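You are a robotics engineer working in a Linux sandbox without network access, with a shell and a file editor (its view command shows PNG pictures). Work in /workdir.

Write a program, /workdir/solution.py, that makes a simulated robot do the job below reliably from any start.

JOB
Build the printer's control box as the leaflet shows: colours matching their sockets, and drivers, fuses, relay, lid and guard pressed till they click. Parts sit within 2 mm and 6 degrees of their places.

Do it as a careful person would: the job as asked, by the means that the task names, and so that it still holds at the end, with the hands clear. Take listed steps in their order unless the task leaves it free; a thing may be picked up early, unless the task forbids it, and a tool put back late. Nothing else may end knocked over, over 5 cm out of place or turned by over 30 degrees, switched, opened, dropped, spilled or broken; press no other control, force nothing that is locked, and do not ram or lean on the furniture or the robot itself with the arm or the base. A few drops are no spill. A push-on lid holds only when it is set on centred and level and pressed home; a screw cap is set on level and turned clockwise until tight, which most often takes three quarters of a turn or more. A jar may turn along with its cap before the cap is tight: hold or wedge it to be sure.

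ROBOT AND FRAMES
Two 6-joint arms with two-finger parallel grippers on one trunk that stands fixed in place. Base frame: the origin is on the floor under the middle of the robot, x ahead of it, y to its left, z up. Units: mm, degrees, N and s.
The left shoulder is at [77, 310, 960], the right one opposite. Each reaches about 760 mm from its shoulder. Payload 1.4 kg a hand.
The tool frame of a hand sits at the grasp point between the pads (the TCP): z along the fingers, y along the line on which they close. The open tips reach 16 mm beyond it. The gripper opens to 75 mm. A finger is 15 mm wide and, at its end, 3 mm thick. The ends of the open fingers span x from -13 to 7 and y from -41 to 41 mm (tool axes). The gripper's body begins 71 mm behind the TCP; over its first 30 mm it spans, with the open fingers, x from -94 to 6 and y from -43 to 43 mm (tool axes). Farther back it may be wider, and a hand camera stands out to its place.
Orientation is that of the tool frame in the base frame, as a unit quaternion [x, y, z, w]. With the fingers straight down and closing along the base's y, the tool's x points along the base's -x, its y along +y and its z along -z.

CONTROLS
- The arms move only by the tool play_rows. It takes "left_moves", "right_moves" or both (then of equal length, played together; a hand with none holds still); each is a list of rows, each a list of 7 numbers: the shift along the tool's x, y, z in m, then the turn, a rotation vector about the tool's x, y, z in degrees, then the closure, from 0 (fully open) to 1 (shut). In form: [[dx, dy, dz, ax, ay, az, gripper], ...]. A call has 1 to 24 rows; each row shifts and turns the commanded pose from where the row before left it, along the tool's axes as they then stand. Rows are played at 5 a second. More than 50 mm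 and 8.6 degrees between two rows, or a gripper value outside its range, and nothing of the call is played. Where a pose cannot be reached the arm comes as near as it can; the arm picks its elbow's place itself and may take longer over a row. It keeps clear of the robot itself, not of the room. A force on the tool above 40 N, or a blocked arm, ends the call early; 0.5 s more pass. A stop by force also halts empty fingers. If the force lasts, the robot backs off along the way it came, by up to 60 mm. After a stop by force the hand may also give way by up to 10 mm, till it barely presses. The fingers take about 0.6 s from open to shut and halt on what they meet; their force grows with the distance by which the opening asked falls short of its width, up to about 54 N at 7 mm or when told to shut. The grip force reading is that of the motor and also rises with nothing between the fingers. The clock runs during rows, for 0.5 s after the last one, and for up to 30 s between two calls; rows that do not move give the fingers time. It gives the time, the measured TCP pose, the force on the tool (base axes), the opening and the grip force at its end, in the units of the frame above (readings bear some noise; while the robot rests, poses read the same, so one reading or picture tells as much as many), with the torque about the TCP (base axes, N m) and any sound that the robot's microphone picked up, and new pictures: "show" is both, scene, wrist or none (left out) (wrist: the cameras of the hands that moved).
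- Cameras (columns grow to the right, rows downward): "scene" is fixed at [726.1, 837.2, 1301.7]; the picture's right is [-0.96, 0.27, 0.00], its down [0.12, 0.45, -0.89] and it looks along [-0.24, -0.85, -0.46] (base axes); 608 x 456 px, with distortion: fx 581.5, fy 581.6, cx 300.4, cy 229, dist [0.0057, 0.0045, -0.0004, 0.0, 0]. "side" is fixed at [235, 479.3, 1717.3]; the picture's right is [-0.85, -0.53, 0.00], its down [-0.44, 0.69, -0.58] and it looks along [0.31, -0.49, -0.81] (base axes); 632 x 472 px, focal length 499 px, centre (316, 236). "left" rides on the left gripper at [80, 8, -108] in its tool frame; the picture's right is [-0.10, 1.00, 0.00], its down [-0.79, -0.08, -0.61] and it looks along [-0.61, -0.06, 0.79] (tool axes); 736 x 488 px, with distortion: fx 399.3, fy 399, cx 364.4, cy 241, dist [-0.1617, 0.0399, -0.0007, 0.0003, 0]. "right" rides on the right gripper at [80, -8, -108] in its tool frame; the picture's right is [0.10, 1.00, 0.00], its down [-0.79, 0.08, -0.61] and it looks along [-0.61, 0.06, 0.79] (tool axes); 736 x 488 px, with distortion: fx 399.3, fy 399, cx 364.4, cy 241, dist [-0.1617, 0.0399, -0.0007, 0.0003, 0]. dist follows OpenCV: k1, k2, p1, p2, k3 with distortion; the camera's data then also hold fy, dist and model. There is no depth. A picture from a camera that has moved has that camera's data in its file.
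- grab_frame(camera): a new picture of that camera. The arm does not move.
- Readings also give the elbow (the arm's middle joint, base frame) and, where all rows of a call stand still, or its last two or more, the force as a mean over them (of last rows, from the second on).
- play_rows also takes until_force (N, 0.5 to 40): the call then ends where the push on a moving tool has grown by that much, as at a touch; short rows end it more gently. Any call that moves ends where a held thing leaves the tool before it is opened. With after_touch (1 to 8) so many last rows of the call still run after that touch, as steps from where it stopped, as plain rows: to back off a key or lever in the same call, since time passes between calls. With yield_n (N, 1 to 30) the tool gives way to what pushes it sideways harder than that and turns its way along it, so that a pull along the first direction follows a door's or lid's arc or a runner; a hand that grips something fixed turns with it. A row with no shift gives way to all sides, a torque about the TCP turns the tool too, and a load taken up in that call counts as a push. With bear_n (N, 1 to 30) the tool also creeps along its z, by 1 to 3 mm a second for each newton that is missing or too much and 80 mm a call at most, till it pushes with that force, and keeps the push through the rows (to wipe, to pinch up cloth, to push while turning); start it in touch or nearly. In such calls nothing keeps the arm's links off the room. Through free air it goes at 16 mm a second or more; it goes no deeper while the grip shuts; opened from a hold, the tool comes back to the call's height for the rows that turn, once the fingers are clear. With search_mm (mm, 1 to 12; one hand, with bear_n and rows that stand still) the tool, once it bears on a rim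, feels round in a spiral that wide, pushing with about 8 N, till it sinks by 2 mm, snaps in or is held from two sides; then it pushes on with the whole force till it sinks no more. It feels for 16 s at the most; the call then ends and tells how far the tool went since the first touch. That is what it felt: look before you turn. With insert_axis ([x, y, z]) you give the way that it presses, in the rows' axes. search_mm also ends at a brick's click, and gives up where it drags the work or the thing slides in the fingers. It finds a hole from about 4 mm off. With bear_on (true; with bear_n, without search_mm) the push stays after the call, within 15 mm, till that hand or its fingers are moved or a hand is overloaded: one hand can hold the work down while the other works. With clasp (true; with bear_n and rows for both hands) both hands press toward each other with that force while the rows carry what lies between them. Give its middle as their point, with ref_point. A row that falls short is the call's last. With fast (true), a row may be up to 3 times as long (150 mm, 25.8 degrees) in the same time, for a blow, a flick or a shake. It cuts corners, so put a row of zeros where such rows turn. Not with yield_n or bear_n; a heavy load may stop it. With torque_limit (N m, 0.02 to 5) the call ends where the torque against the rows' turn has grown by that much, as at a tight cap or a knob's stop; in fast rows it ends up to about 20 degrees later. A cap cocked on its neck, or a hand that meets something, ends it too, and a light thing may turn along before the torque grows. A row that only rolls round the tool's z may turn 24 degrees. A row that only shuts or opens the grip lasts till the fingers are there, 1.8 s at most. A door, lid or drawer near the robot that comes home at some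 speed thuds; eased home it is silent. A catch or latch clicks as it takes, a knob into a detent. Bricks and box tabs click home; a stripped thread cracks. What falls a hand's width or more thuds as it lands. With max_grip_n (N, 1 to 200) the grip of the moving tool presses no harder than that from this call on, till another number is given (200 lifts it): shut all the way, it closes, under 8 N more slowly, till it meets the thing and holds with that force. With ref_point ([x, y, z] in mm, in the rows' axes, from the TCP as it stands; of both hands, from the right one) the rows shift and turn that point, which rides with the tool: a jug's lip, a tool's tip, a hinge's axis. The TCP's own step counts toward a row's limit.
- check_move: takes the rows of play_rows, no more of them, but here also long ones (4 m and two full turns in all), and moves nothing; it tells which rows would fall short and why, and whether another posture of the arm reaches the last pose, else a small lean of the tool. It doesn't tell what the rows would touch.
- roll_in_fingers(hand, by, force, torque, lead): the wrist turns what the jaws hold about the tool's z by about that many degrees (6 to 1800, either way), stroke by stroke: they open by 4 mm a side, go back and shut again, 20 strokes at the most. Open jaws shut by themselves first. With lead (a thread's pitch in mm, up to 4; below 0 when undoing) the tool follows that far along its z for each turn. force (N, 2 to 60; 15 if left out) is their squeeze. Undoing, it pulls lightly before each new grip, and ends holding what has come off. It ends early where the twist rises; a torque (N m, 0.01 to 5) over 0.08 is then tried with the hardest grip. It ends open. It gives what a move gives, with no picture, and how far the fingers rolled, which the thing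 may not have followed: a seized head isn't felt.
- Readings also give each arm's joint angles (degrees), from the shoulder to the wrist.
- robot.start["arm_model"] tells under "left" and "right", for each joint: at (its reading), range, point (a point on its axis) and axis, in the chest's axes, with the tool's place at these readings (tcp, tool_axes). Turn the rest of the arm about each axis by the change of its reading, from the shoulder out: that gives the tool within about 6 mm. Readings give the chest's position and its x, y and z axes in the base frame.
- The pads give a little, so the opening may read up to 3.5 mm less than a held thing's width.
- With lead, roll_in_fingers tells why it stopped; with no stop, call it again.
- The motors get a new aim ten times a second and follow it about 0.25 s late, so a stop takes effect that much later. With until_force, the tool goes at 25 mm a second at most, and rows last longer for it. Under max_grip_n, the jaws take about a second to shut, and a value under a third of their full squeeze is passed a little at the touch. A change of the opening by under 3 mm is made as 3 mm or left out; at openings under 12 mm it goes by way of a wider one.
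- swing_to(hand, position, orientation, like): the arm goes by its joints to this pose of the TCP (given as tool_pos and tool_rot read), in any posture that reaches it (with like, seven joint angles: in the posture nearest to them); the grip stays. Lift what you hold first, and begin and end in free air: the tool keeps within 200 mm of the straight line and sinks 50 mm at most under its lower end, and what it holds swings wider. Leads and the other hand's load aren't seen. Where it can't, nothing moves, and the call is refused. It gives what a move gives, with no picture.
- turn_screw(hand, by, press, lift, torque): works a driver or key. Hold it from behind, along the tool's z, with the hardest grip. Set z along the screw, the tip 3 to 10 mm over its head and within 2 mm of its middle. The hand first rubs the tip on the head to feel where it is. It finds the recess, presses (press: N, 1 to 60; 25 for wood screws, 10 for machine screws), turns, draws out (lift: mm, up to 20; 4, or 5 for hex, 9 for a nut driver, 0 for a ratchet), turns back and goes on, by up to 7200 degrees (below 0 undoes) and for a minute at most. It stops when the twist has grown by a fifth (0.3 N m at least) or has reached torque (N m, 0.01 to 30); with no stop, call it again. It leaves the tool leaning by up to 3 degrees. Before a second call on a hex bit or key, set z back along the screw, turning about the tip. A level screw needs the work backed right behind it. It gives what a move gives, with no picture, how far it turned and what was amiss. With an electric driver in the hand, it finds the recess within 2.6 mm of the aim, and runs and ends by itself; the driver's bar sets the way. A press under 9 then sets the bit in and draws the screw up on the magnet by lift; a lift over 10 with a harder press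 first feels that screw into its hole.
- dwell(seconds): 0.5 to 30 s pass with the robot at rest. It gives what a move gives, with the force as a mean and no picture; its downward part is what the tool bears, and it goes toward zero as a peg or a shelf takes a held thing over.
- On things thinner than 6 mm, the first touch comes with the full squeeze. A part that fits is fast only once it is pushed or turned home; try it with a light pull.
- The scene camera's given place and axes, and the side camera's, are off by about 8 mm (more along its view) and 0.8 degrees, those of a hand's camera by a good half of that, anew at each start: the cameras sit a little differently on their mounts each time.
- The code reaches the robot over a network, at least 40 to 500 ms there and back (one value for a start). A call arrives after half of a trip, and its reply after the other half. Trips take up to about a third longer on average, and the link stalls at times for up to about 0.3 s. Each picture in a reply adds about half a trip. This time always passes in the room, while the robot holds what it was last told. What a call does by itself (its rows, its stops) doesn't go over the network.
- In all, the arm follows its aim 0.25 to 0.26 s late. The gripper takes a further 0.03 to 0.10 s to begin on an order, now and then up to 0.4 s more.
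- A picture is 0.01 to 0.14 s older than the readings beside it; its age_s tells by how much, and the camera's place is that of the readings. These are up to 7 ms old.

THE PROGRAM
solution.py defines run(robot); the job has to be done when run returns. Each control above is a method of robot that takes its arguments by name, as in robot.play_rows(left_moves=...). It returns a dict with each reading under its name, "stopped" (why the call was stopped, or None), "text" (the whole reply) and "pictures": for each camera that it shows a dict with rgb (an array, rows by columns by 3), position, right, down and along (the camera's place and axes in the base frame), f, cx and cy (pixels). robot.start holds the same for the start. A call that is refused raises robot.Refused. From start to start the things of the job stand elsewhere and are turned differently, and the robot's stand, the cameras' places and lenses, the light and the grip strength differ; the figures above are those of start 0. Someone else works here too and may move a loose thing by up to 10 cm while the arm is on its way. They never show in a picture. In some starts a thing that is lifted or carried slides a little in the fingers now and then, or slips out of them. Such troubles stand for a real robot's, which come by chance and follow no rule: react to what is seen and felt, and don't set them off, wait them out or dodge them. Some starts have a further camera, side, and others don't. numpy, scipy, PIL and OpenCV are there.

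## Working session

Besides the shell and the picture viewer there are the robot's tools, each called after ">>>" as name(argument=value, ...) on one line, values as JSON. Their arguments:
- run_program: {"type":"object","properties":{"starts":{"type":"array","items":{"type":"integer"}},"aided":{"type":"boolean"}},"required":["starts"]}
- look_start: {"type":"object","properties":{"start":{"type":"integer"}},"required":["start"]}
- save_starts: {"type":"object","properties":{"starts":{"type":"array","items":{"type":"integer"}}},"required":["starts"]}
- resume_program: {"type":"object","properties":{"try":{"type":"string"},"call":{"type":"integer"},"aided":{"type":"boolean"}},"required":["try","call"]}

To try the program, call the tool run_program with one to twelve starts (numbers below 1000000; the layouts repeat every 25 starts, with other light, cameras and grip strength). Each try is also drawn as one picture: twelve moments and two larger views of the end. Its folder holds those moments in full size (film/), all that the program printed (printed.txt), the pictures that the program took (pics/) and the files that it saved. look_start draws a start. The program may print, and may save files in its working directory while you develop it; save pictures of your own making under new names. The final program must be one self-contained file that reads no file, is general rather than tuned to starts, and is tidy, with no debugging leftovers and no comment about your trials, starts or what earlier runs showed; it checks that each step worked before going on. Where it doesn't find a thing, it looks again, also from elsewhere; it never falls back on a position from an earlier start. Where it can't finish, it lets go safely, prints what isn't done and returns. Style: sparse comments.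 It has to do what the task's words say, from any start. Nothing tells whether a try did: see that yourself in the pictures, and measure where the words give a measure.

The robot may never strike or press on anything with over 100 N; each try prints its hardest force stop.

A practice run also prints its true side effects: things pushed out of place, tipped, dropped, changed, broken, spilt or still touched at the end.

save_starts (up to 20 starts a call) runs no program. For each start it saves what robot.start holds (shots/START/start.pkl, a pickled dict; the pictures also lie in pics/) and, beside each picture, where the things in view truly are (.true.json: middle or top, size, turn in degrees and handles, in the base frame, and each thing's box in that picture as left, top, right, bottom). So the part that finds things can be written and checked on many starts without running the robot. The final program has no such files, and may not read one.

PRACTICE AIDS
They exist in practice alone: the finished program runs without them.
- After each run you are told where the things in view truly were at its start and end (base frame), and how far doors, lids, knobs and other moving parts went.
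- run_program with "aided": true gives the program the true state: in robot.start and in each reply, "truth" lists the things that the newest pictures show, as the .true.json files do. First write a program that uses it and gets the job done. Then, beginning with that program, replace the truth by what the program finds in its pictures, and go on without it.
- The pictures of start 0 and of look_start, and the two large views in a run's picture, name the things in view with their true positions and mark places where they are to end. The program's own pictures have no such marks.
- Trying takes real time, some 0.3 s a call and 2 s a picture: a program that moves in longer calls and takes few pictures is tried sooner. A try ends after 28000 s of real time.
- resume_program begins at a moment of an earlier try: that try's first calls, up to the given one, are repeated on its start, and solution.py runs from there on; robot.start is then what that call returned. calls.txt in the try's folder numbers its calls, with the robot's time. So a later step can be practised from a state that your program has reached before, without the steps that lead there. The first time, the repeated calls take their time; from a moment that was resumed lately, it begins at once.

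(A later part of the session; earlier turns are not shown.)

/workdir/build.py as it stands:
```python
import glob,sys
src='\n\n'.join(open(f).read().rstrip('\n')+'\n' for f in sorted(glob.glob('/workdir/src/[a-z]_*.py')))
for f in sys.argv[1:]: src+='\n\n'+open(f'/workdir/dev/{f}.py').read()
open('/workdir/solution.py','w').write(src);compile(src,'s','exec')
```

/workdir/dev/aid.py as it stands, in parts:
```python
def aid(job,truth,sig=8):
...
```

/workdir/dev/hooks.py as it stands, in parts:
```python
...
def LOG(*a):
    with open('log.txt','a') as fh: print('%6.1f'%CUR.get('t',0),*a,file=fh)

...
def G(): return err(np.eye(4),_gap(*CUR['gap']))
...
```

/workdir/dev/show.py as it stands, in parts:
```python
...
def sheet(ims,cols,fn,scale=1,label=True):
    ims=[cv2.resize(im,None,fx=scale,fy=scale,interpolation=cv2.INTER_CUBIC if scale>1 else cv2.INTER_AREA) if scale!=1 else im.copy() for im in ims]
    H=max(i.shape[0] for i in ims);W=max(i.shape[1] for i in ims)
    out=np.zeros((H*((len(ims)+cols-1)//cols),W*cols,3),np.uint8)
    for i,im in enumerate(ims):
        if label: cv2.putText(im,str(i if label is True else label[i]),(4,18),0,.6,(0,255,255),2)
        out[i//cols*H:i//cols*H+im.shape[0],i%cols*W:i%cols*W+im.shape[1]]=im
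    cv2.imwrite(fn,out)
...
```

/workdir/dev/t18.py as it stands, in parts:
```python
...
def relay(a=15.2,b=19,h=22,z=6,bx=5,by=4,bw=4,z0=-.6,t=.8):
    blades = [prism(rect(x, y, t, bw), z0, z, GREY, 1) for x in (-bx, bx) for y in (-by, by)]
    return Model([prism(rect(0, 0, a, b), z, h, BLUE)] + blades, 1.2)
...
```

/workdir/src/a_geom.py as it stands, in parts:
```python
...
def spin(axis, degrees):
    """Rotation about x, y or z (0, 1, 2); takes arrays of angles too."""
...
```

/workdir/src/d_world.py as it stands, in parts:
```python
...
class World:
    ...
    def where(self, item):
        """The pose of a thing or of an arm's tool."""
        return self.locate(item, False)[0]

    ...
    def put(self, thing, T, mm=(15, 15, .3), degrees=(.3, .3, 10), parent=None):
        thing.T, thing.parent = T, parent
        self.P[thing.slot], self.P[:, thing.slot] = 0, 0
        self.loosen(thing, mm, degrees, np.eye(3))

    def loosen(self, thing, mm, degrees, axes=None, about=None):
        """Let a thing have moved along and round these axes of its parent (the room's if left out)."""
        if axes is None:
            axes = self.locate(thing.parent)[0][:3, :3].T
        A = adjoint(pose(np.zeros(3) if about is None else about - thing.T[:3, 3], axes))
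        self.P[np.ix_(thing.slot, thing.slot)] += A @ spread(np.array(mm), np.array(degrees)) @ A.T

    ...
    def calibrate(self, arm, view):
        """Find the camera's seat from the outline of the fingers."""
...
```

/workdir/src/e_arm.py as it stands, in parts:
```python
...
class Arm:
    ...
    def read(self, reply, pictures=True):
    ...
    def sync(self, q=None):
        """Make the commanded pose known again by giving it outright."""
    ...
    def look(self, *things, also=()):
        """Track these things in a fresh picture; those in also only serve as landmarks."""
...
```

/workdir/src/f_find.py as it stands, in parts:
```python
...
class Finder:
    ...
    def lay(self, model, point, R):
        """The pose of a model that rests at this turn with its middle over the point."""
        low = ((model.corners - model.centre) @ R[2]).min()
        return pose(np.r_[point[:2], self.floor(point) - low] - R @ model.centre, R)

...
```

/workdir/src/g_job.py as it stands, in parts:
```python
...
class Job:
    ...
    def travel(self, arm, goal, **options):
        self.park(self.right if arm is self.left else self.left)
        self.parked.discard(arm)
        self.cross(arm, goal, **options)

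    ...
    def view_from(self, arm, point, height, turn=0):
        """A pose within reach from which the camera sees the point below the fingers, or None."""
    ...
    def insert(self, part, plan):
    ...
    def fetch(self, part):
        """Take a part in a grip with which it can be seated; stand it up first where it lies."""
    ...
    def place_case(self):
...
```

>>> run_program(starts=[0,1,2,3,4,5,6,7,8,9,10,11], aided=true)

```text
start 0: the program ran to its end; ended at 42 s after 12 calls; force stops 0; side effects: none; picture: runs/012_start0/film.png
truly, at the start (base frame, mm): controller case middle [602.0, -50.0, 761.0], turned -179.0 degrees; main board middle [539.0, 133.0, 765.0], turned -90.0 degrees; case fan middle [564.0, -421.0, 759.0], turned -38.0 degrees; stepper driver middle [505.0, 274.0, 765.0], turned -90.0 degrees; stepper driver middle [505.0, 232.0, 765.0], turned -90.0 degrees; stepper driver middle [570.0, 273.0, 765.0], turned -90.0 degrees; stepper driver middle [570.0, 231.0, 765.0], turned -90.0 degrees; blade fuse middle [505.0, 321.0, 764.0], turned -90.0 degrees; blade fuse middle [570.0, 321.0, 764.0], turned -90.0 degrees; relay middle [524.0, -511.0, 758.0], turned -102.0 degrees; case lid middle [529.0, -210.0, 781.0], turned -91.0 degrees; fan guard middle [560.0, -313.0, 758.0], turned -135.0 degrees; lid tray middle [524.0, -288.0, 754.0], turned -91.0 degrees; board tray middle [535.0, 211.0, 755.0], turned -90.0 degrees
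truly, at the end (base frame, mm): controller case middle [602.0, -50.0, 761.0], turned -179.0 degrees; main board middle [539.0, 133.0, 765.0], turned -90.0 degrees; case fan middle [564.0, -421.0, 759.0], turned -38.0 degrees; stepper driver middle [505.0, 274.0, 765.0], turned -90.0 degrees; stepper driver middle [505.0, 232.0, 765.0], turned -90.0 degrees; stepper driver middle [570.0, 273.0, 765.0], turned -90.0 degrees; stepper driver middle [570.0, 231.0, 765.0], turned -90.0 degrees; blade fuse middle [505.0, 321.0, 764.0], turned -90.0 degrees; blade fuse middle [570.0, 321.0, 764.0], turned -90.0 degrees; relay middle [524.0, -511.0, 758.0], turned -102.0 degrees; case lid middle [529.0, -210.0, 781.0], turned -91.0 degrees; fan guard middle [560.0, -313.0, 758.0], turned -135.0 degrees; lid tray middle [524.0, -288.0, 754.0], turned -91.0 degrees; board tray middle [535.0, 211.0, 755.0], turned -90.0 degrees; battery cell middle [660.0, 440.0, 759.0], turned 0.0 degrees
truly, parts that move: brass insert slides from 0 (shut) to 3 (open) mm: 0 at the start, 0 to 0 on the way, 0 at the end

start 1: the program ran to its end; ended at 48 s after 12 calls; force stops 0; side effects: none; picture: runs/012_start1/film.png
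truly, at the start (base frame, mm): controller case middle [472.0, 55.0, 761.0], turned 102.0 degrees; main board middle [465.0, 253.0, 765.0], turned -93.0 degrees; case fan middle [420.0, -242.0, 759.0], turned -91.0 degrees; stepper driver middle [436.0, 394.0, 765.0], turned -93.0 degrees; stepper driver middle [435.0, 352.0, 765.0], turned -93.0 degrees; stepper driver middle [501.0, 391.0, 765.0], turned -93.0 degrees; stepper driver middle [500.0, 349.0, 765.0], turned -93.0 degrees; blade fuse middle [439.0, 442.0, 764.0], turned -93.0 degrees; blade fuse middle [504.0, 439.0, 764.0], turned -93.0 degrees; relay middle [458.0, -344.0, 762.0], turned 104.0 degrees; case lid middle [453.0, -110.0, 781.0], turned 126.0 degrees; fan guard middle [467.0, -410.0, 754.0], turned -113.0 degrees; lid tray middle [461.0, -205.0, 754.0], turned -91.0 degrees; board tray middle [464.0, 331.0, 755.0], turned -93.0 degrees; battery cell middle [610.0, 540.0, 759.0], turned 0.0 degrees; battery cell middle [620.0, 575.0, 759.0], turned 0.0 degrees
truly, at the end (base frame, mm): controller case middle [472.0, 55.0, 761.0], turned 102.0 degrees; main board middle [465.0, 253.0, 765.0], turned -93.0 degrees; case fan middle [420.0, -242.0, 759.0], turned -91.0 degrees; stepper driver middle [436.0, 394.0, 765.0], turned -93.0 degrees; stepper driver middle [435.0, 352.0, 765.0], turned -93.0 degrees; stepper driver middle [501.0, 391.0, 765.0], turned -93.0 degrees; stepper driver middle [500.0, 349.0, 765.0], turned -93.0 degrees; blade fuse middle [439.0, 442.0, 764.0], turned -93.0 degrees; blade fuse middle [504.0, 439.0, 764.0], turned -93.0 degrees; relay middle [458.0, -344.0, 762.0], turned 104.0 degrees; case lid middle [453.0, -110.0, 781.0], turned 126.0 degrees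; fan guard middle [467.0, -410.0, 754.0], turned -113.0 degrees; board tray middle [464.0, 331.0, 755.0], turned -93.0 degrees; lid tray middle [461.0, -205.0, 754.0], turned -91.0 degrees; brass insert middle [630.0, 390.0, 772.0], slid to 0.0 (shut 0.0, open 3.0); sensor block middle [630.0, 390.0, 761.0], turned -82.0 degrees
truly, parts that move: brass insert slides from 0 (shut) to 3 (open) mm: 0 at the start, 0 to 0 on the way, 0 at the end

start 2: the program ran to its end; ended at 43 s after 12 calls; force stops 0; side effects: none; picture: runs/012_start2/film.png
truly, at the start (base frame, mm): controller case middle [567.0, 1.0, 761.0], turned -83.0 degrees; main board middle [518.0, 208.0, 765.0], turned -88.0 degrees; case fan middle [478.0, -303.0, 759.0], turned -90.0 degrees; stepper driver middle [478.0, 347.0, 765.0], turned -88.0 degrees; stepper driver middle [480.0, 305.0, 765.0], turned -88.0 degrees; stepper driver middle [543.0, 349.0, 765.0], turned -88.0 degrees; stepper driver middle [545.0, 307.0, 765.0], turned -88.0 degrees; blade fuse middle [476.0, 394.0, 764.0], turned -88.0 degrees; blade fuse middle [541.0, 397.0, 764.0], turned -88.0 degrees; relay middle [542.0, -440.0, 758.0], turned 168.0 degrees; case lid middle [556.0, -204.0, 781.0], turned -95.0 degrees; fan guard middle [489.0, -368.0, 758.0], turned 8.0 degrees; board tray middle [510.0, 286.0, 755.0], turned -88.0 degrees; lid tray middle [518.0, -265.0, 754.0], turned -90.0 degrees
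truly, at the end (base frame, mm): controller case middle [567.0, 1.0, 761.0], turned -83.0 degrees; main board middle [518.0, 208.0, 765.0], turned -88.0 degrees; case fan middle [478.0, -303.0, 759.0], turned -90.0 degrees; stepper driver middle [478.0, 347.0, 765.0], turned -88.0 degrees; stepper driver middle [480.0, 305.0, 765.0], turned -88.0 degrees; stepper driver middle [543.0, 349.0, 765.0], turned -88.0 degrees; stepper driver middle [545.0, 307.0, 765.0], turned -88.0 degrees; blade fuse middle [476.0, 394.0, 764.0], turned -88.0 degrees; blade fuse middle [541.0, 397.0, 764.0], turned -88.0 degrees; relay middle [542.0, -440.0, 758.0], turned 168.0 degrees; case lid middle [556.0, -204.0, 781.0], turned -95.0 degrees; fan guard middle [489.0, -368.0, 758.0], turned 8.0 degrees; board tray middle [510.0, 286.0, 755.0], turned -88.0 degrees; lid tray middle [518.0, -265.0, 754.0], turned -90.0 degrees
truly, parts that move: brass insert slides from 0 (shut) to 3 (open) mm: 0 at the start, 0 to 0 on the way, 0 at the end

start 3: the program ran to its end; ended at 42 s after 12 calls; force stops 0; side effects: none; picture: runs/012_start3/film.png
truly, at the start (base frame, mm): controller case middle [398.0, 9.0, 761.0], turned 15.0 degrees; main board middle [431.0, 188.0, 765.0], turned -92.0 degrees; case fan middle [376.0, -298.0, 759.0], turned -92.0 degrees; stepper driver middle [402.0, 329.0, 765.0], turned -92.0 degrees; stepper driver middle [400.0, 287.0, 765.0], turned -92.0 degrees; stepper driver middle [467.0, 327.0, 765.0], turned -92.0 degrees; stepper driver middle [465.0, 285.0, 765.0], turned -92.0 degrees; blade fuse middle [404.0, 377.0, 764.0], turned -92.0 degrees; blade fuse middle [469.0, 374.0, 764.0], turned -92.0 degrees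; relay middle [481.0, -391.0, 762.0], turned 153.0 degrees; case lid middle [426.0, -184.0, 781.0], turned -92.0 degrees; fan guard middle [478.0, -287.0, 758.0], turned 19.0 degrees; board tray middle [429.0, 266.0, 755.0], turned -92.0 degrees; brass insert middle [580.0, 340.0, 772.0], slid to 0.0 (shut 0.0, open 3.0); lid tray middle [418.0, -262.0, 754.0], turned -92.0 degrees; sensor block middle [580.0, 340.0, 761.0], turned -82.0 degrees
truly, at the end (base frame, mm): controller case middle [398.0, 9.0, 761.0], turned 15.0 degrees; main board middle [431.0, 188.0, 765.0], turned -92.0 degrees; case fan middle [376.0, -298.0, 759.0], turned -92.0 degrees; stepper driver middle [402.0, 329.0, 765.0], turned -92.0 degrees; stepper driver middle [400.0, 287.0, 765.0], turned -92.0 degrees; stepper driver middle [467.0, 327.0, 765.0], turned -92.0 degrees; stepper driver middle [465.0, 285.0, 765.0], turned -92.0 degrees; blade fuse middle [404.0, 377.0, 764.0], turned -92.0 degrees; blade fuse middle [469.0, 374.0, 764.0], turned -92.0 degrees; relay middle [481.0, -391.0, 762.0], turned 153.0 degrees; case lid middle [426.0, -184.0, 781.0], turned -92.0 degrees; fan guard middle [478.0, -287.0, 758.0], turned 19.0 degrees; lid tray middle [418.0, -262.0, 754.0], turned -92.0 degrees; board tray middle [429.0, 266.0, 755.0], turned -92.0 degrees; battery cell middle [560.0, 490.0, 759.0], turned 0.0 degrees; brass insert middle [580.0, 340.0, 772.0], slid to 0.0 (shut 0.0, open 3.0)
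truly, parts that move: brass insert slides from 0 (shut) to 3 (open) mm: 0 at the start, 0 to 0 on the way, 0 at the end

start 4: the program ran to its end; ended at 45 s after 12 calls; force stops 0; side effects: none; picture: runs/012_start4/film.png
truly, at the start (base frame, mm): controller case middle [611.0, -3.0, 761.0], turned 172.0 degrees; main board middle [533.0, 196.0, 765.0], turned -86.0 degrees; case fan middle [465.0, -396.0, 759.0], turned -164.0 degrees; stepper driver middle [489.0, 333.0, 765.0], turned -86.0 degrees; stepper driver middle [492.0, 291.0, 765.0], turned -86.0 degrees; stepper driver middle [554.0, 338.0, 765.0], turned -86.0 degrees; stepper driver middle [557.0, 296.0, 765.0], turned -86.0 degrees; blade fuse middle [486.0, 381.0, 764.0], turned -86.0 degrees; blade fuse middle [551.0, 385.0, 764.0], turned -86.0 degrees; relay middle [631.0, -351.0, 758.0], turned -66.0 degrees; case lid middle [510.0, -206.0, 781.0], turned -89.0 degrees; fan guard middle [548.0, -321.0, 758.0], turned -89.0 degrees; red lead middle [533.0, -520.0, 752.0]; lid tray middle [507.0, -284.0, 754.0], turned -89.0 degrees; green lead middle [533.0, -588.0, 752.0]; blue lead middle [533.0, -656.0, 752.0]
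truly, at the end (base frame, mm): controller case middle [611.0, -3.0, 761.0], turned 172.0 degrees; main board middle [533.0, 196.0, 765.0], turned -86.0 degrees; case fan middle [465.0, -396.0, 759.0], turned -164.0 degrees; stepper driver middle [489.0, 333.0, 765.0], turned -86.0 degrees; stepper driver middle [492.0, 291.0, 765.0], turned -86.0 degrees; stepper driver middle [554.0, 338.0, 765.0], turned -86.0 degrees; stepper driver middle [557.0, 296.0, 765.0], turned -86.0 degrees; blade fuse middle [486.0, 381.0, 764.0], turned -86.0 degrees; blade fuse middle [551.0, 385.0, 764.0], turned -86.0 degrees; relay middle [631.0, -351.0, 758.0], turned -66.0 degrees; case lid middle [510.0, -206.0, 781.0], turned -89.0 degrees; fan guard middle [548.0, -321.0, 758.0], turned -89.0 degrees; board tray middle [523.0, 273.0, 755.0], turned -86.0 degrees; lid tray middle [507.0, -284.0, 754.0], turned -89.0 degrees
truly, parts that move: brass insert slides from 0 (shut) to 3 (open) mm: 0 at the start, 0 to 0 on the way, 0 at the end

start 5: the program ran to its end; ended at 42 s after 12 calls; force stops 0; side effects: none; picture: runs/012_start5/film.png
truly, at the start (base frame, mm): controller case middle [404.0, 60.0, 761.0], turned 55.0 degrees; main board middle [422.0, 254.0, 765.0], turned -85.0 degrees; case fan middle [386.0, -328.0, 759.0], turned -93.0 degrees; stepper driver middle [375.0, 390.0, 765.0], turned -85.0 degrees; stepper driver middle [378.0, 349.0, 765.0], turned -85.0 degrees; stepper driver middle [439.0, 396.0, 765.0], turned -85.0 degrees; stepper driver middle [443.0, 355.0, 765.0], turned -85.0 degrees; blade fuse middle [370.0, 438.0, 764.0], turned -85.0 degrees; blade fuse middle [435.0, 444.0, 764.0], turned -85.0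 degrees; relay middle [457.0, -401.0, 758.0], turned -171.0 degrees; case lid middle [377.0, -192.0, 781.0], turned -60.0 degrees; fan guard middle [450.0, -328.0, 758.0], turned -68.0 degrees; board tray middle [410.0, 331.0, 755.0], turned -85.0 degrees; lid tray middle [405.0, -209.0, 754.0], turned -89.0 degrees; brass insert middle [580.0, 390.0, 772.0], slid to 0.0 (shut 0.0, open 3.0); sensor block middle [580.0, 390.0, 761.0], turned -82.0 degrees
truly, at the end (base frame, mm): controller case middle [404.0, 60.0, 761.0], turned 55.0 degrees; main board middle [422.0, 254.0, 765.0], turned -85.0 degrees; case fan middle [386.0, -328.0, 759.0], turned -93.0 degrees; stepper driver middle [375.0, 390.0, 765.0], turned -85.0 degrees; stepper driver middle [378.0, 349.0, 765.0], turned -85.0 degrees; stepper driver middle [439.0, 396.0, 765.0], turned -85.0 degrees; stepper driver middle [443.0, 355.0, 765.0], turned -85.0 degrees; blade fuse middle [370.0, 438.0, 764.0], turned -85.0 degrees; blade fuse middle [435.0, 444.0, 764.0], turned -85.0 degrees; relay middle [457.0, -401.0, 758.0], turned -171.0 degrees; case lid middle [377.0, -192.0, 781.0], turned -60.0 degrees; fan guard middle [450.0, -328.0, 758.0], turned -68.0 degrees; board tray middle [410.0, 331.0, 755.0], turned -85.0 degrees; lid tray middle [405.0, -209.0, 754.0], turned -89.0 degrees; brass insert middle [580.0, 390.0, 772.0], slid to 0.0 (shut 0.0, open 3.0); sensor block middle [580.0, 390.0, 761.0], turned -82.0 degrees
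truly, parts that move: brass insert slides from 0 (shut) to 3 (open) mm: 0 at the start, 0 to 0 on the way, 0 at the end

start 6: the program ran to its end; ended at 43 s after 12 calls; force stops 0; side effects: none; picture: runs/012_start6/film.png
truly, at the start (base frame, mm): controller case middle [411.0, -39.0, 761.0], turned -89.0 degrees; main board middle [387.0, 133.0, 765.0], turned -88.0 degrees; case fan middle [334.0, -430.0, 759.0], turned 150.0 degrees; stepper driver middle [347.0, 271.0, 765.0], turned -88.0 degrees; stepper driver middle [348.0, 229.0, 765.0], turned -88.0 degrees; stepper driver middle [412.0, 274.0, 765.0], turned -88.0 degrees; stepper driver middle [413.0, 232.0, 765.0], turned -88.0 degrees; blade fuse middle [345.0, 319.0, 764.0], turned -88.0 degrees; blade fuse middle [410.0, 321.0, 764.0], turned -88.0 degrees; relay middle [483.0, -507.0, 758.0], turned 98.0 degrees; case lid middle [384.0, -217.0, 781.0], turned 33.0 degrees; fan guard middle [361.0, -335.0, 758.0], turned -51.0 degrees; board tray middle [379.0, 210.0, 755.0], turned -88.0 degrees; lid tray middle [370.0, -301.0, 754.0], turned -86.0 degrees; brass insert middle [530.0, 290.0, 772.0], slid to 0.0 (shut 0.0, open 3.0); sensor block middle [530.0, 290.0, 761.0], turned -82.0 degrees
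truly, at the end (base frame, mm): controller case middle [411.0, -39.0, 761.0], turned -89.0 degrees; main board middle [387.0, 133.0, 765.0], turned -88.0 degrees; case fan middle [334.0, -430.0, 759.0], turned 150.0 degrees; stepper driver middle [347.0, 271.0, 765.0], turned -88.0 degrees; stepper driver middle [348.0, 229.0, 765.0], turned -88.0 degrees; stepper driver middle [412.0, 274.0, 765.0], turned -88.0 degrees; stepper driver middle [413.0, 232.0, 765.0], turned -88.0 degrees; blade fuse middle [345.0, 319.0, 764.0], turned -88.0 degrees; blade fuse middle [410.0, 321.0, 764.0], turned -88.0 degrees; relay middle [483.0, -507.0, 758.0], turned 98.0 degrees; case lid middle [384.0, -217.0, 781.0], turned 33.0 degrees; fan guard middle [361.0, -335.0, 758.0], turned -51.0 degrees; lid tray middle [370.0, -301.0, 754.0], turned -86.0 degrees; board tray middle [379.0, 210.0, 755.0], turned -88.0 degrees; battery cell middle [510.0, 440.0, 759.0], turned 0.0 degrees; battery cell middle [520.0, 475.0, 759.0], turned 0.0 degrees
truly, parts that move: brass insert slides from 0 (shut) to 3 (open) mm: 0 at the start, 0 to 0 on the way, 0 at the end

start 7: the program ran to its end; ended at 43 s after 12 calls; force stops 0; side effects: none; picture: runs/012_start7/film.png
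truly, at the start (base frame, mm): controller case middle [540.0, -40.0, 761.0], turned -167.0 degrees; main board middle [520.0, 143.0, 765.0], turned -97.0 degrees; case fan middle [481.0, -388.0, 759.0], turned 156.0 degrees; stepper driver middle [501.0, 286.0, 765.0], turned -97.0 degrees; stepper driver middle [497.0, 244.0, 765.0], turned -97.0 degrees; stepper driver middle [566.0, 279.0, 765.0], turned -97.0 degrees; stepper driver middle [561.0, 237.0, 765.0], turned -97.0 degrees; blade fuse middle [507.0, 334.0, 764.0], turned -97.0 degrees; blade fuse middle [571.0, 326.0, 764.0], turned -97.0 degrees; relay middle [470.0, -458.0, 762.0], turned 143.0 degrees; case lid middle [528.0, -242.0, 781.0], turned -93.0 degrees; fan guard middle [560.0, -405.0, 758.0], turned 143.0 degrees; lid tray middle [519.0, -320.0, 754.0], turned -93.0 degrees; board tray middle [524.0, 221.0, 755.0], turned -97.0 degrees; battery cell middle [660.0, 440.0, 759.0], turned 0.0 degrees
truly, at the end (base frame, mm): controller case middle [540.0, -40.0, 761.0], turned -167.0 degrees; main board middle [520.0, 143.0, 765.0], turned -97.0 degrees; case fan middle [481.0, -388.0, 759.0], turned 156.0 degrees; stepper driver middle [501.0, 286.0, 765.0], turned -97.0 degrees; stepper driver middle [497.0, 244.0, 765.0], turned -97.0 degrees; stepper driver middle [566.0, 279.0, 765.0], turned -97.0 degrees; stepper driver middle [561.0, 237.0, 765.0], turned -97.0 degrees; blade fuse middle [507.0, 334.0, 764.0], turned -97.0 degrees; blade fuse middle [571.0, 326.0, 764.0], turned -97.0 degrees; relay middle [470.0, -458.0, 762.0], turned 143.0 degrees; case lid middle [528.0, -242.0, 781.0], turned -93.0 degrees; fan guard middle [560.0, -405.0, 758.0], turned 143.0 degrees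; board tray middle [524.0, 221.0, 755.0], turned -97.0 degrees; lid tray middle [519.0, -320.0, 754.0], turned -93.0 degrees; battery cell middle [660.0, 440.0, 759.0], turned 0.0 degrees
truly, parts that move: brass insert slides from 0 (shut) to 3 (open) mm: 0 at the start, 0 to 0 on the way, 0 at the end

start 8: the program ran to its end; ended at 45 s after 12 calls; force stops 0; side effects: none; picture: runs/012_start8/film.png
truly, at the start (base frame, mm): controller case middle [598.0, -17.0, 761.0], turned -77.0 degrees; main board middle [522.0, 191.0, 765.0], turned -94.0 degrees; case fan middle [484.0, -334.0, 759.0], turned -87.0 degrees; stepper driver middle [497.0, 333.0, 765.0], turned -94.0 degrees; stepper driver middle [494.0, 291.0, 765.0], turned -94.0 degrees; stepper driver middle [562.0, 328.0, 765.0], turned -94.0 degrees; stepper driver middle [559.0, 287.0, 765.0], turned -94.0 degrees; blade fuse middle [500.0, 380.0, 764.0], turned -94.0 degrees; blade fuse middle [565.0, 376.0, 764.0], turned -94.0 degrees; relay middle [600.0, -385.0, 762.0], turned 130.0 degrees; case lid middle [543.0, -237.0, 781.0], turned 13.0 degrees; fan guard middle [494.0, -418.0, 758.0], turned -56.0 degrees; lid tray middle [521.0, -294.0, 754.0], turned -87.0 degrees; board tray middle [523.0, 269.0, 755.0], turned -94.0 degrees
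truly, at the end (base frame, mm): controller case middle [598.0, -17.0, 761.0], turned -77.0 degrees; main board middle [522.0, 191.0, 765.0], turned -94.0 degrees; case fan middle [484.0, -334.0, 759.0], turned -87.0 degrees; stepper driver middle [497.0, 333.0, 765.0], turned -94.0 degrees; stepper driver middle [494.0, 291.0, 765.0], turned -94.0 degrees; stepper driver middle [562.0, 328.0, 765.0], turned -94.0 degrees; stepper driver middle [559.0, 287.0, 765.0], turned -94.0 degrees; blade fuse middle [500.0, 380.0, 764.0], turned -94.0 degrees; blade fuse middle [565.0, 376.0, 764.0], turned -94.0 degrees; relay middle [600.0, -385.0, 762.0], turned 130.0 degrees; case lid middle [543.0, -237.0, 781.0], turned 13.0 degrees; fan guard middle [494.0, -418.0, 758.0], turned -56.0 degrees; board tray middle [523.0, 269.0, 755.0], turned -94.0 degrees; lid tray middle [521.0, -294.0, 754.0], turned -87.0 degrees; battery cell middle [660.0, 490.0, 759.0], turned 0.0 degrees
truly, parts that move: brass insert slides from 0 (shut) to 3 (open) mm: 0 at the start, 0 to 0 on the way, 0 at the end

start 9: the program ran to its end; ended at 44 s after 12 calls; force stops 0; side effects: none; picture: runs/012_start9/film.png
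truly, at the start (base frame, mm): controller case middle [513.0, 6.0, 761.0], turned -15.0 degrees; main board middle [486.0, 196.0, 765.0], turned -89.0 degrees; case fan middle [518.0, -448.0, 755.0], turned 1.0 degrees; stepper driver middle [449.0, 335.0, 765.0], turned -89.0 degrees; stepper driver middle [449.0, 293.0, 765.0], turned -89.0 degrees; stepper driver middle [514.0, 336.0, 765.0], turned -89.0 degrees; stepper driver middle [514.0, 294.0, 765.0], turned -89.0 degrees; blade fuse middle [448.0, 383.0, 764.0], turned -89.0 degrees; blade fuse middle [513.0, 384.0, 764.0], turned -89.0 degrees; relay middle [484.0, -386.0, 762.0], turned 73.0 degrees; case lid middle [470.0, -163.0, 781.0], turned -92.0 degrees; fan guard middle [413.0, -375.0, 758.0], turned -27.0 degrees; lid tray middle [463.0, -241.0, 754.0], turned -92.0 degrees; board tray middle [480.0, 274.0, 755.0], turned -89.0 degrees; battery cell middle [610.0, 490.0, 759.0], turned 0.0 degrees; battery cell middle [620.0, 525.0, 759.0], turned 0.0 degrees
truly, at the end (base frame, mm): controller case middle [513.0, 6.0, 761.0], turned -15.0 degrees; main board middle [486.0, 196.0, 765.0], turned -89.0 degrees; case fan middle [518.0, -448.0, 755.0], turned 1.0 degrees; stepper driver middle [449.0, 335.0, 765.0], turned -89.0 degrees; stepper driver middle [449.0, 293.0, 765.0], turned -89.0 degrees; stepper driver middle [514.0, 336.0, 765.0], turned -89.0 degrees; stepper driver middle [514.0, 294.0, 765.0], turned -89.0 degrees; blade fuse middle [448.0, 383.0, 764.0], turned -89.0 degrees; blade fuse middle [513.0, 384.0, 764.0], turned -89.0 degrees; relay middle [484.0, -386.0, 762.0], turned 73.0 degrees; case lid middle [470.0, -163.0, 781.0], turned -92.0 degrees; fan guard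 middle [413.0, -375.0, 758.0], turned -27.0 degrees; lid tray middle [463.0, -241.0, 754.0], turned -92.0 degrees; board tray middle [480.0, 274.0, 755.0], turned -89.0 degrees; battery cell middle [610.0, 490.0, 759.0], turned 0.0 degrees; brass insert middle [630.0, 340.0, 772.0], slid to 0.0 (shut 0.0, open 3.0)
truly, parts that move: brass insert slides from 0 (shut) to 3 (open) mm: 0 at the start, 0 to 0 on the way, 0 at the end

start 10: the program ran to its end; ended at 43 s after 12 calls; force stops 0; side effects: none; picture: runs/012_start10/film.png
truly, at the start (base frame, mm): controller case middle [485.0, -49.0, 761.0], turned 7.0 degrees; main board middle [456.0, 143.0, 765.0], turned -89.0 degrees; case fan middle [433.0, -363.0, 759.0], turned 46.0 degrees; stepper driver middle [419.0, 283.0, 765.0], turned -89.0 degrees; stepper driver middle [420.0, 241.0, 765.0], turned -89.0 degrees; stepper driver middle [484.0, 284.0, 765.0], turned -89.0 degrees; stepper driver middle [485.0, 242.0, 765.0], turned -89.0 degrees; blade fuse middle [418.0, 330.0, 764.0], turned -89.0 degrees; blade fuse middle [483.0, 331.0, 764.0], turned -89.0 degrees; relay middle [591.0, -366.0, 758.0], turned 159.0 degrees; case lid middle [424.0, -235.0, 781.0], turned 103.0 degrees; fan guard middle [515.0, -350.0, 758.0], turned 149.0 degrees; board tray middle [450.0, 221.0, 755.0], turned -89.0 degrees; lid tray middle [451.0, -325.0, 754.0], turned -89.0 degrees; red lead middle [483.0, -570.0, 752.0]; green lead middle [483.0, -638.0, 752.0]
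truly, at the end (base frame, mm): controller case middle [485.0, -49.0, 761.0], turned 7.0 degrees; main board middle [456.0, 143.0, 765.0], turned -89.0 degrees; case fan middle [433.0, -363.0, 759.0], turned 46.0 degrees; stepper driver middle [419.0, 283.0, 765.0], turned -89.0 degrees; stepper driver middle [420.0, 241.0, 765.0], turned -89.0 degrees; stepper driver middle [484.0, 284.0, 765.0], turned -89.0 degrees; stepper driver middle [485.0, 242.0, 765.0], turned -89.0 degrees; blade fuse middle [418.0, 330.0, 764.0], turned -89.0 degrees; blade fuse middle [483.0, 331.0, 764.0], turned -89.0 degrees; relay middle [591.0, -366.0, 758.0], turned 159.0 degrees; case lid middle [424.0, -235.0, 781.0], turned 103.0 degrees; fan guard middle [515.0, -350.0, 758.0], turned 149.0 degrees; board tray middle [450.0, 221.0, 755.0], turned -89.0 degrees; lid tray middle [451.0, -325.0, 754.0], turned -89.0 degrees; battery cell middle [610.0, 440.0, 759.0], turned 0.0 degrees; battery cell middle [620.0, 475.0, 759.0], turned 0.0 degrees
truly, parts that move: brass insert slides from 0 (shut) to 3 (open) mm: 0 at the start, 0 to 0 on the way, 0 at the end

start 11: the program ran to its end; ended at 44 s after 12 calls; force stops 0; side effects: none; picture: runs/012_start11/film.png
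truly, at the start (base frame, mm): controller case middle [457.0, 36.0, 761.0], turned -151.0 degrees; main board middle [466.0, 247.0, 765.0], turned -94.0 degrees; case fan middle [450.0, -318.0, 759.0], turned -32.0 degrees; stepper driver middle [442.0, 389.0, 765.0], turned -94.0 degrees; stepper driver middle [439.0, 348.0, 765.0], turned -94.0 degrees; stepper driver middle [507.0, 384.0, 765.0], turned -94.0 degrees; stepper driver middle [503.0, 343.0, 765.0], turned -94.0 degrees; blade fuse middle [445.0, 437.0, 764.0], turned -94.0 degrees; blade fuse middle [510.0, 432.0, 764.0], turned -94.0 degrees; relay middle [546.0, -375.0, 762.0], turned 132.0 degrees; case lid middle [433.0, -141.0, 781.0], turned -41.0 degrees; fan guard middle [512.0, -272.0, 758.0], turned -87.0 degrees; lid tray middle [470.0, -237.0, 754.0], turned -87.0 degrees; board tray middle [467.0, 325.0, 755.0], turned -94.0 degrees
truly, at the end (base frame, mm): controller case middle [457.0, 36.0, 761.0], turned -151.0 degrees; main board middle [466.0, 247.0, 765.0], turned -94.0 degrees; case fan middle [450.0, -318.0, 759.0], turned -32.0 degrees; stepper driver middle [442.0, 389.0, 765.0], turned -94.0 degrees; stepper driver middle [439.0, 348.0, 765.0], turned -94.0 degrees; stepper driver middle [507.0, 384.0, 765.0], turned -94.0 degrees; stepper driver middle [503.0, 343.0, 765.0], turned -94.0 degrees; blade fuse middle [445.0, 437.0, 764.0], turned -94.0 degrees; blade fuse middle [510.0, 432.0, 764.0], turned -94.0 degrees; relay middle [546.0, -375.0, 762.0], turned 132.0 degrees; case lid middle [433.0, -141.0, 781.0], turned -41.0 degrees; fan guard middle [512.0, -272.0, 758.0], turned -87.0 degrees; board tray middle [467.0, 325.0, 755.0], turned -94.0 degrees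; lid tray middle [470.0, -237.0, 754.0], turned -87.0 degrees; brass insert middle [630.0, 390.0, 772.0], slid to 0.0 (shut 0.0, open 3.0); sensor block middle [630.0, 390.0, 761.0], turned -82.0 degrees
truly, parts that move: brass insert slides from 0 (shut) to 3 (open) mm: 0 at the start, 0 to 0 on the way, 0 at the end
```

```bash
cd /workdir && rm -f v/a.png; python - <<'E'
import cv2,numpy as np
exec(open('dev/show.py').read())
sheet([cv2.imread('runs/012_start4/look%03d.jpg'%n) for n in range(8)],3,'v/a.png',.5)
E
```

```text
(no output)
```

View /workdir/v/a.png

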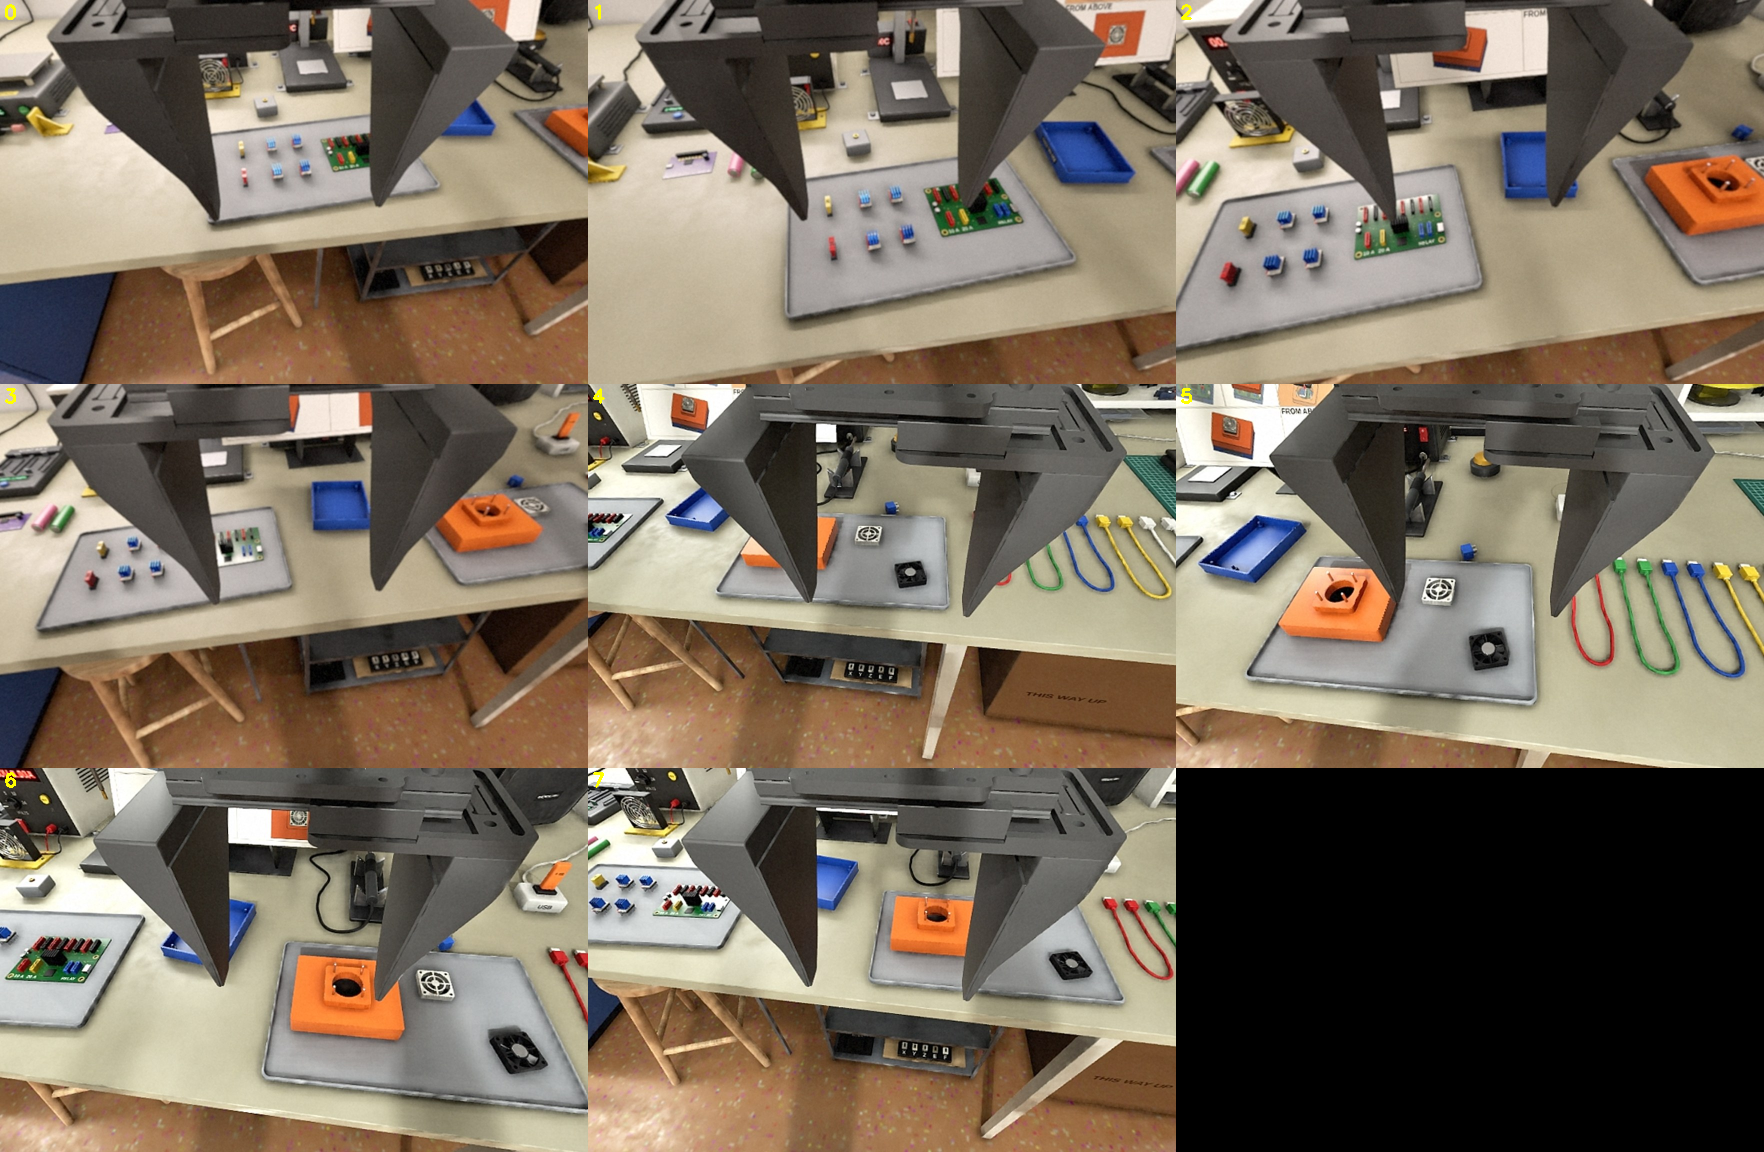

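```bash
cd /workdir && cat > dev/x5.py <<'E'
import traceback
def run(robot):
    j=Job(robot);w=j.world
    for a in j.arms:
        LOG(w.calibrate(a,a.view),w.calibrate(a,a.view),w.x[a.slot[25:]]);a.view=None;a.sync()
    tr=aid(j,robot.start['truth']);t=tr['relay'][0]
    w.put(j.relay,j.finder.lay(j.relay.model,np.array(t['centre']),spin(2,t['yaw']+180)@spin(1,90)),(8,8,.3),(.3,.3,3))
    for a,ts in((j.left,[j.board,*j.drivers,*j.fuses,j.case]),(j.right,[j.lid,j.fan,j.guard,j.case])):
        for h in(200,110):
            j.travel(a,j.view_from(a,w.where(ts[0])[:3,3],h),show=True);a.look(*ts)
    try:
        j.place_case()
        for part in j.todo:
            for k in range(2):
                try:
                    plan=j.fetch(part);j.insert(part,plan);a=plan.arm
                    w.loosen(part,.7,1);a.look(part.base,part)
                    LOG('DONE',part.name,a.clicked,G());print(part.name,a.clicked,G(),CUR['t'])
                    break
                except Trouble as e:
                    LOG('TROUBLE',e);print('TROUBLE',e,CUR['t'])
                    if part.parent in j.arms: raise
    except Trouble as e: print(traceback.format_exc())
E
python build.py show hooks aid x5
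```

```text
(no output)
```

>>> run_program(starts=[6], aided=true)

```text
start 6: the program ran to its end; ended at 420 s after 203 calls; force stops 0; side effects: cb fuse10 is still touched; picture: runs/013_start6/film.png
truly, at the start (base frame, mm): controller case middle [411.0, -39.0, 761.0], turned -89.0 degrees; main board middle [387.0, 133.0, 765.0], turned -88.0 degrees; case fan middle [334.0, -430.0, 759.0], turned 150.0 degrees; stepper driver middle [347.0, 271.0, 765.0], turned -88.0 degrees; stepper driver middle [348.0, 229.0, 765.0], turned -88.0 degrees; stepper driver middle [412.0, 274.0, 765.0], turned -88.0 degrees; stepper driver middle [413.0, 232.0, 765.0], turned -88.0 degrees; blade fuse middle [345.0, 319.0, 764.0], turned -88.0 degrees; blade fuse middle [410.0, 321.0, 764.0], turned -88.0 degrees; relay middle [483.0, -507.0, 758.0], turned 98.0 degrees; case lid middle [384.0, -217.0, 781.0], turned 33.0 degrees; fan guard middle [361.0, -335.0, 758.0], turned -51.0 degrees; board tray middle [379.0, 210.0, 755.0], turned -88.0 degrees; lid tray middle [370.0, -301.0, 754.0], turned -86.0 degrees; brass insert middle [530.0, 290.0, 772.0], slid to 0.0 (shut 0.0, open 3.0); sensor block middle [530.0, 290.0, 761.0], turned -82.0 degrees
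truly, at the end (base frame, mm): controller case middle [322.0, -35.0, 761.0], turned -96.0 degrees; main board middle [322.0, -35.0, 772.0], turned -97.0 degrees; case fan middle [334.0, -430.0, 759.0], turned 150.0 degrees; stepper driver middle [342.0, -50.0, 776.0], turned -96.0 degrees; stepper driver middle [347.0, -2.0, 776.0], turned -97.0 degrees; stepper driver middle [338.0, -73.0, 778.0], turned -96.0 degrees; stepper driver middle [345.0, -26.0, 776.0], turned -97.0 degrees; blade fuse middle [344.0, 319.0, 787.0], turned -88.0 degrees; blade fuse middle [410.0, 321.0, 764.0], turned -88.0 degrees; relay middle [483.0, -507.0, 758.0], turned 98.0 degrees; case lid middle [384.0, -217.0, 781.0], turned 33.0 degrees; fan guard middle [361.0, -335.0, 758.0], turned -51.0 degrees; board tray middle [379.0, 210.0, 755.0], turned -88.0 degrees; brass insert middle [530.0, 290.0, 772.0], slid to 0.0 (shut 0.0, open 3.0); sensor block middle [530.0, 290.0, 761.0], turned -82.0 degrees; battery cell middle [510.0, 440.0, 759.0], turned 0.0 degrees
truly, parts that move: brass insert slides from 0 (shut) to 3 (open) mm: 0 at the start, 0 to 0 on the way, 0 at the end
board False [-0.24 -0.35  0.21  0.12  0.19  0.03] 139.9
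driver 1 True [ 0.14 -0.2   0.28 -0.08 -0.95  0.5 ] 209.1
driver 2 True [ 0.16 -0.06  0.6  -0.14 -1.17 -0.18] 271.7
driver 3 True [ 0.15 -0.29  0.27 -0.13 -0.33  0.49] 321.6
driver 4 False [-0.47  1.49 -0.14  1.55  0.07  0.63] 398.6
TROUBLE the red fuse has slipped 419.9
Traceback (most recent call last):
  File "solution.py", line 1528, in run
    plan=j.fetch(part);j.insert(part,plan);a=plan.arm
  File "solution.py", line 1362, in fetch
    self.take(part, plan)
    ~~~~~~~~~^^^^^^^^^^^^
  File "solution.py", line 1477, in new
    t=CUR.get('t',0);c=time.process_time();r=old(self,*a,**k);CUR['dt']=CUR.get('t',0)-t;CUR['cpu']=time.process_time()-c;fn(self,r,*a,**k);return r
                                             ~~~^^^^^^^^^^^^^
  File "solution.py", line 1262, in take
    self.check_hold(part, plan.width)
    ~~~~~~~~~~~~~~~^^^^^^^^^^^^^^^^^^
  File "solution.py", line 1270, in check_hold
    raise Slipped(part, arm, arm.width > max(width - 3.5, .8))
<run_path>.Slipped: the red fuse has slipped
```

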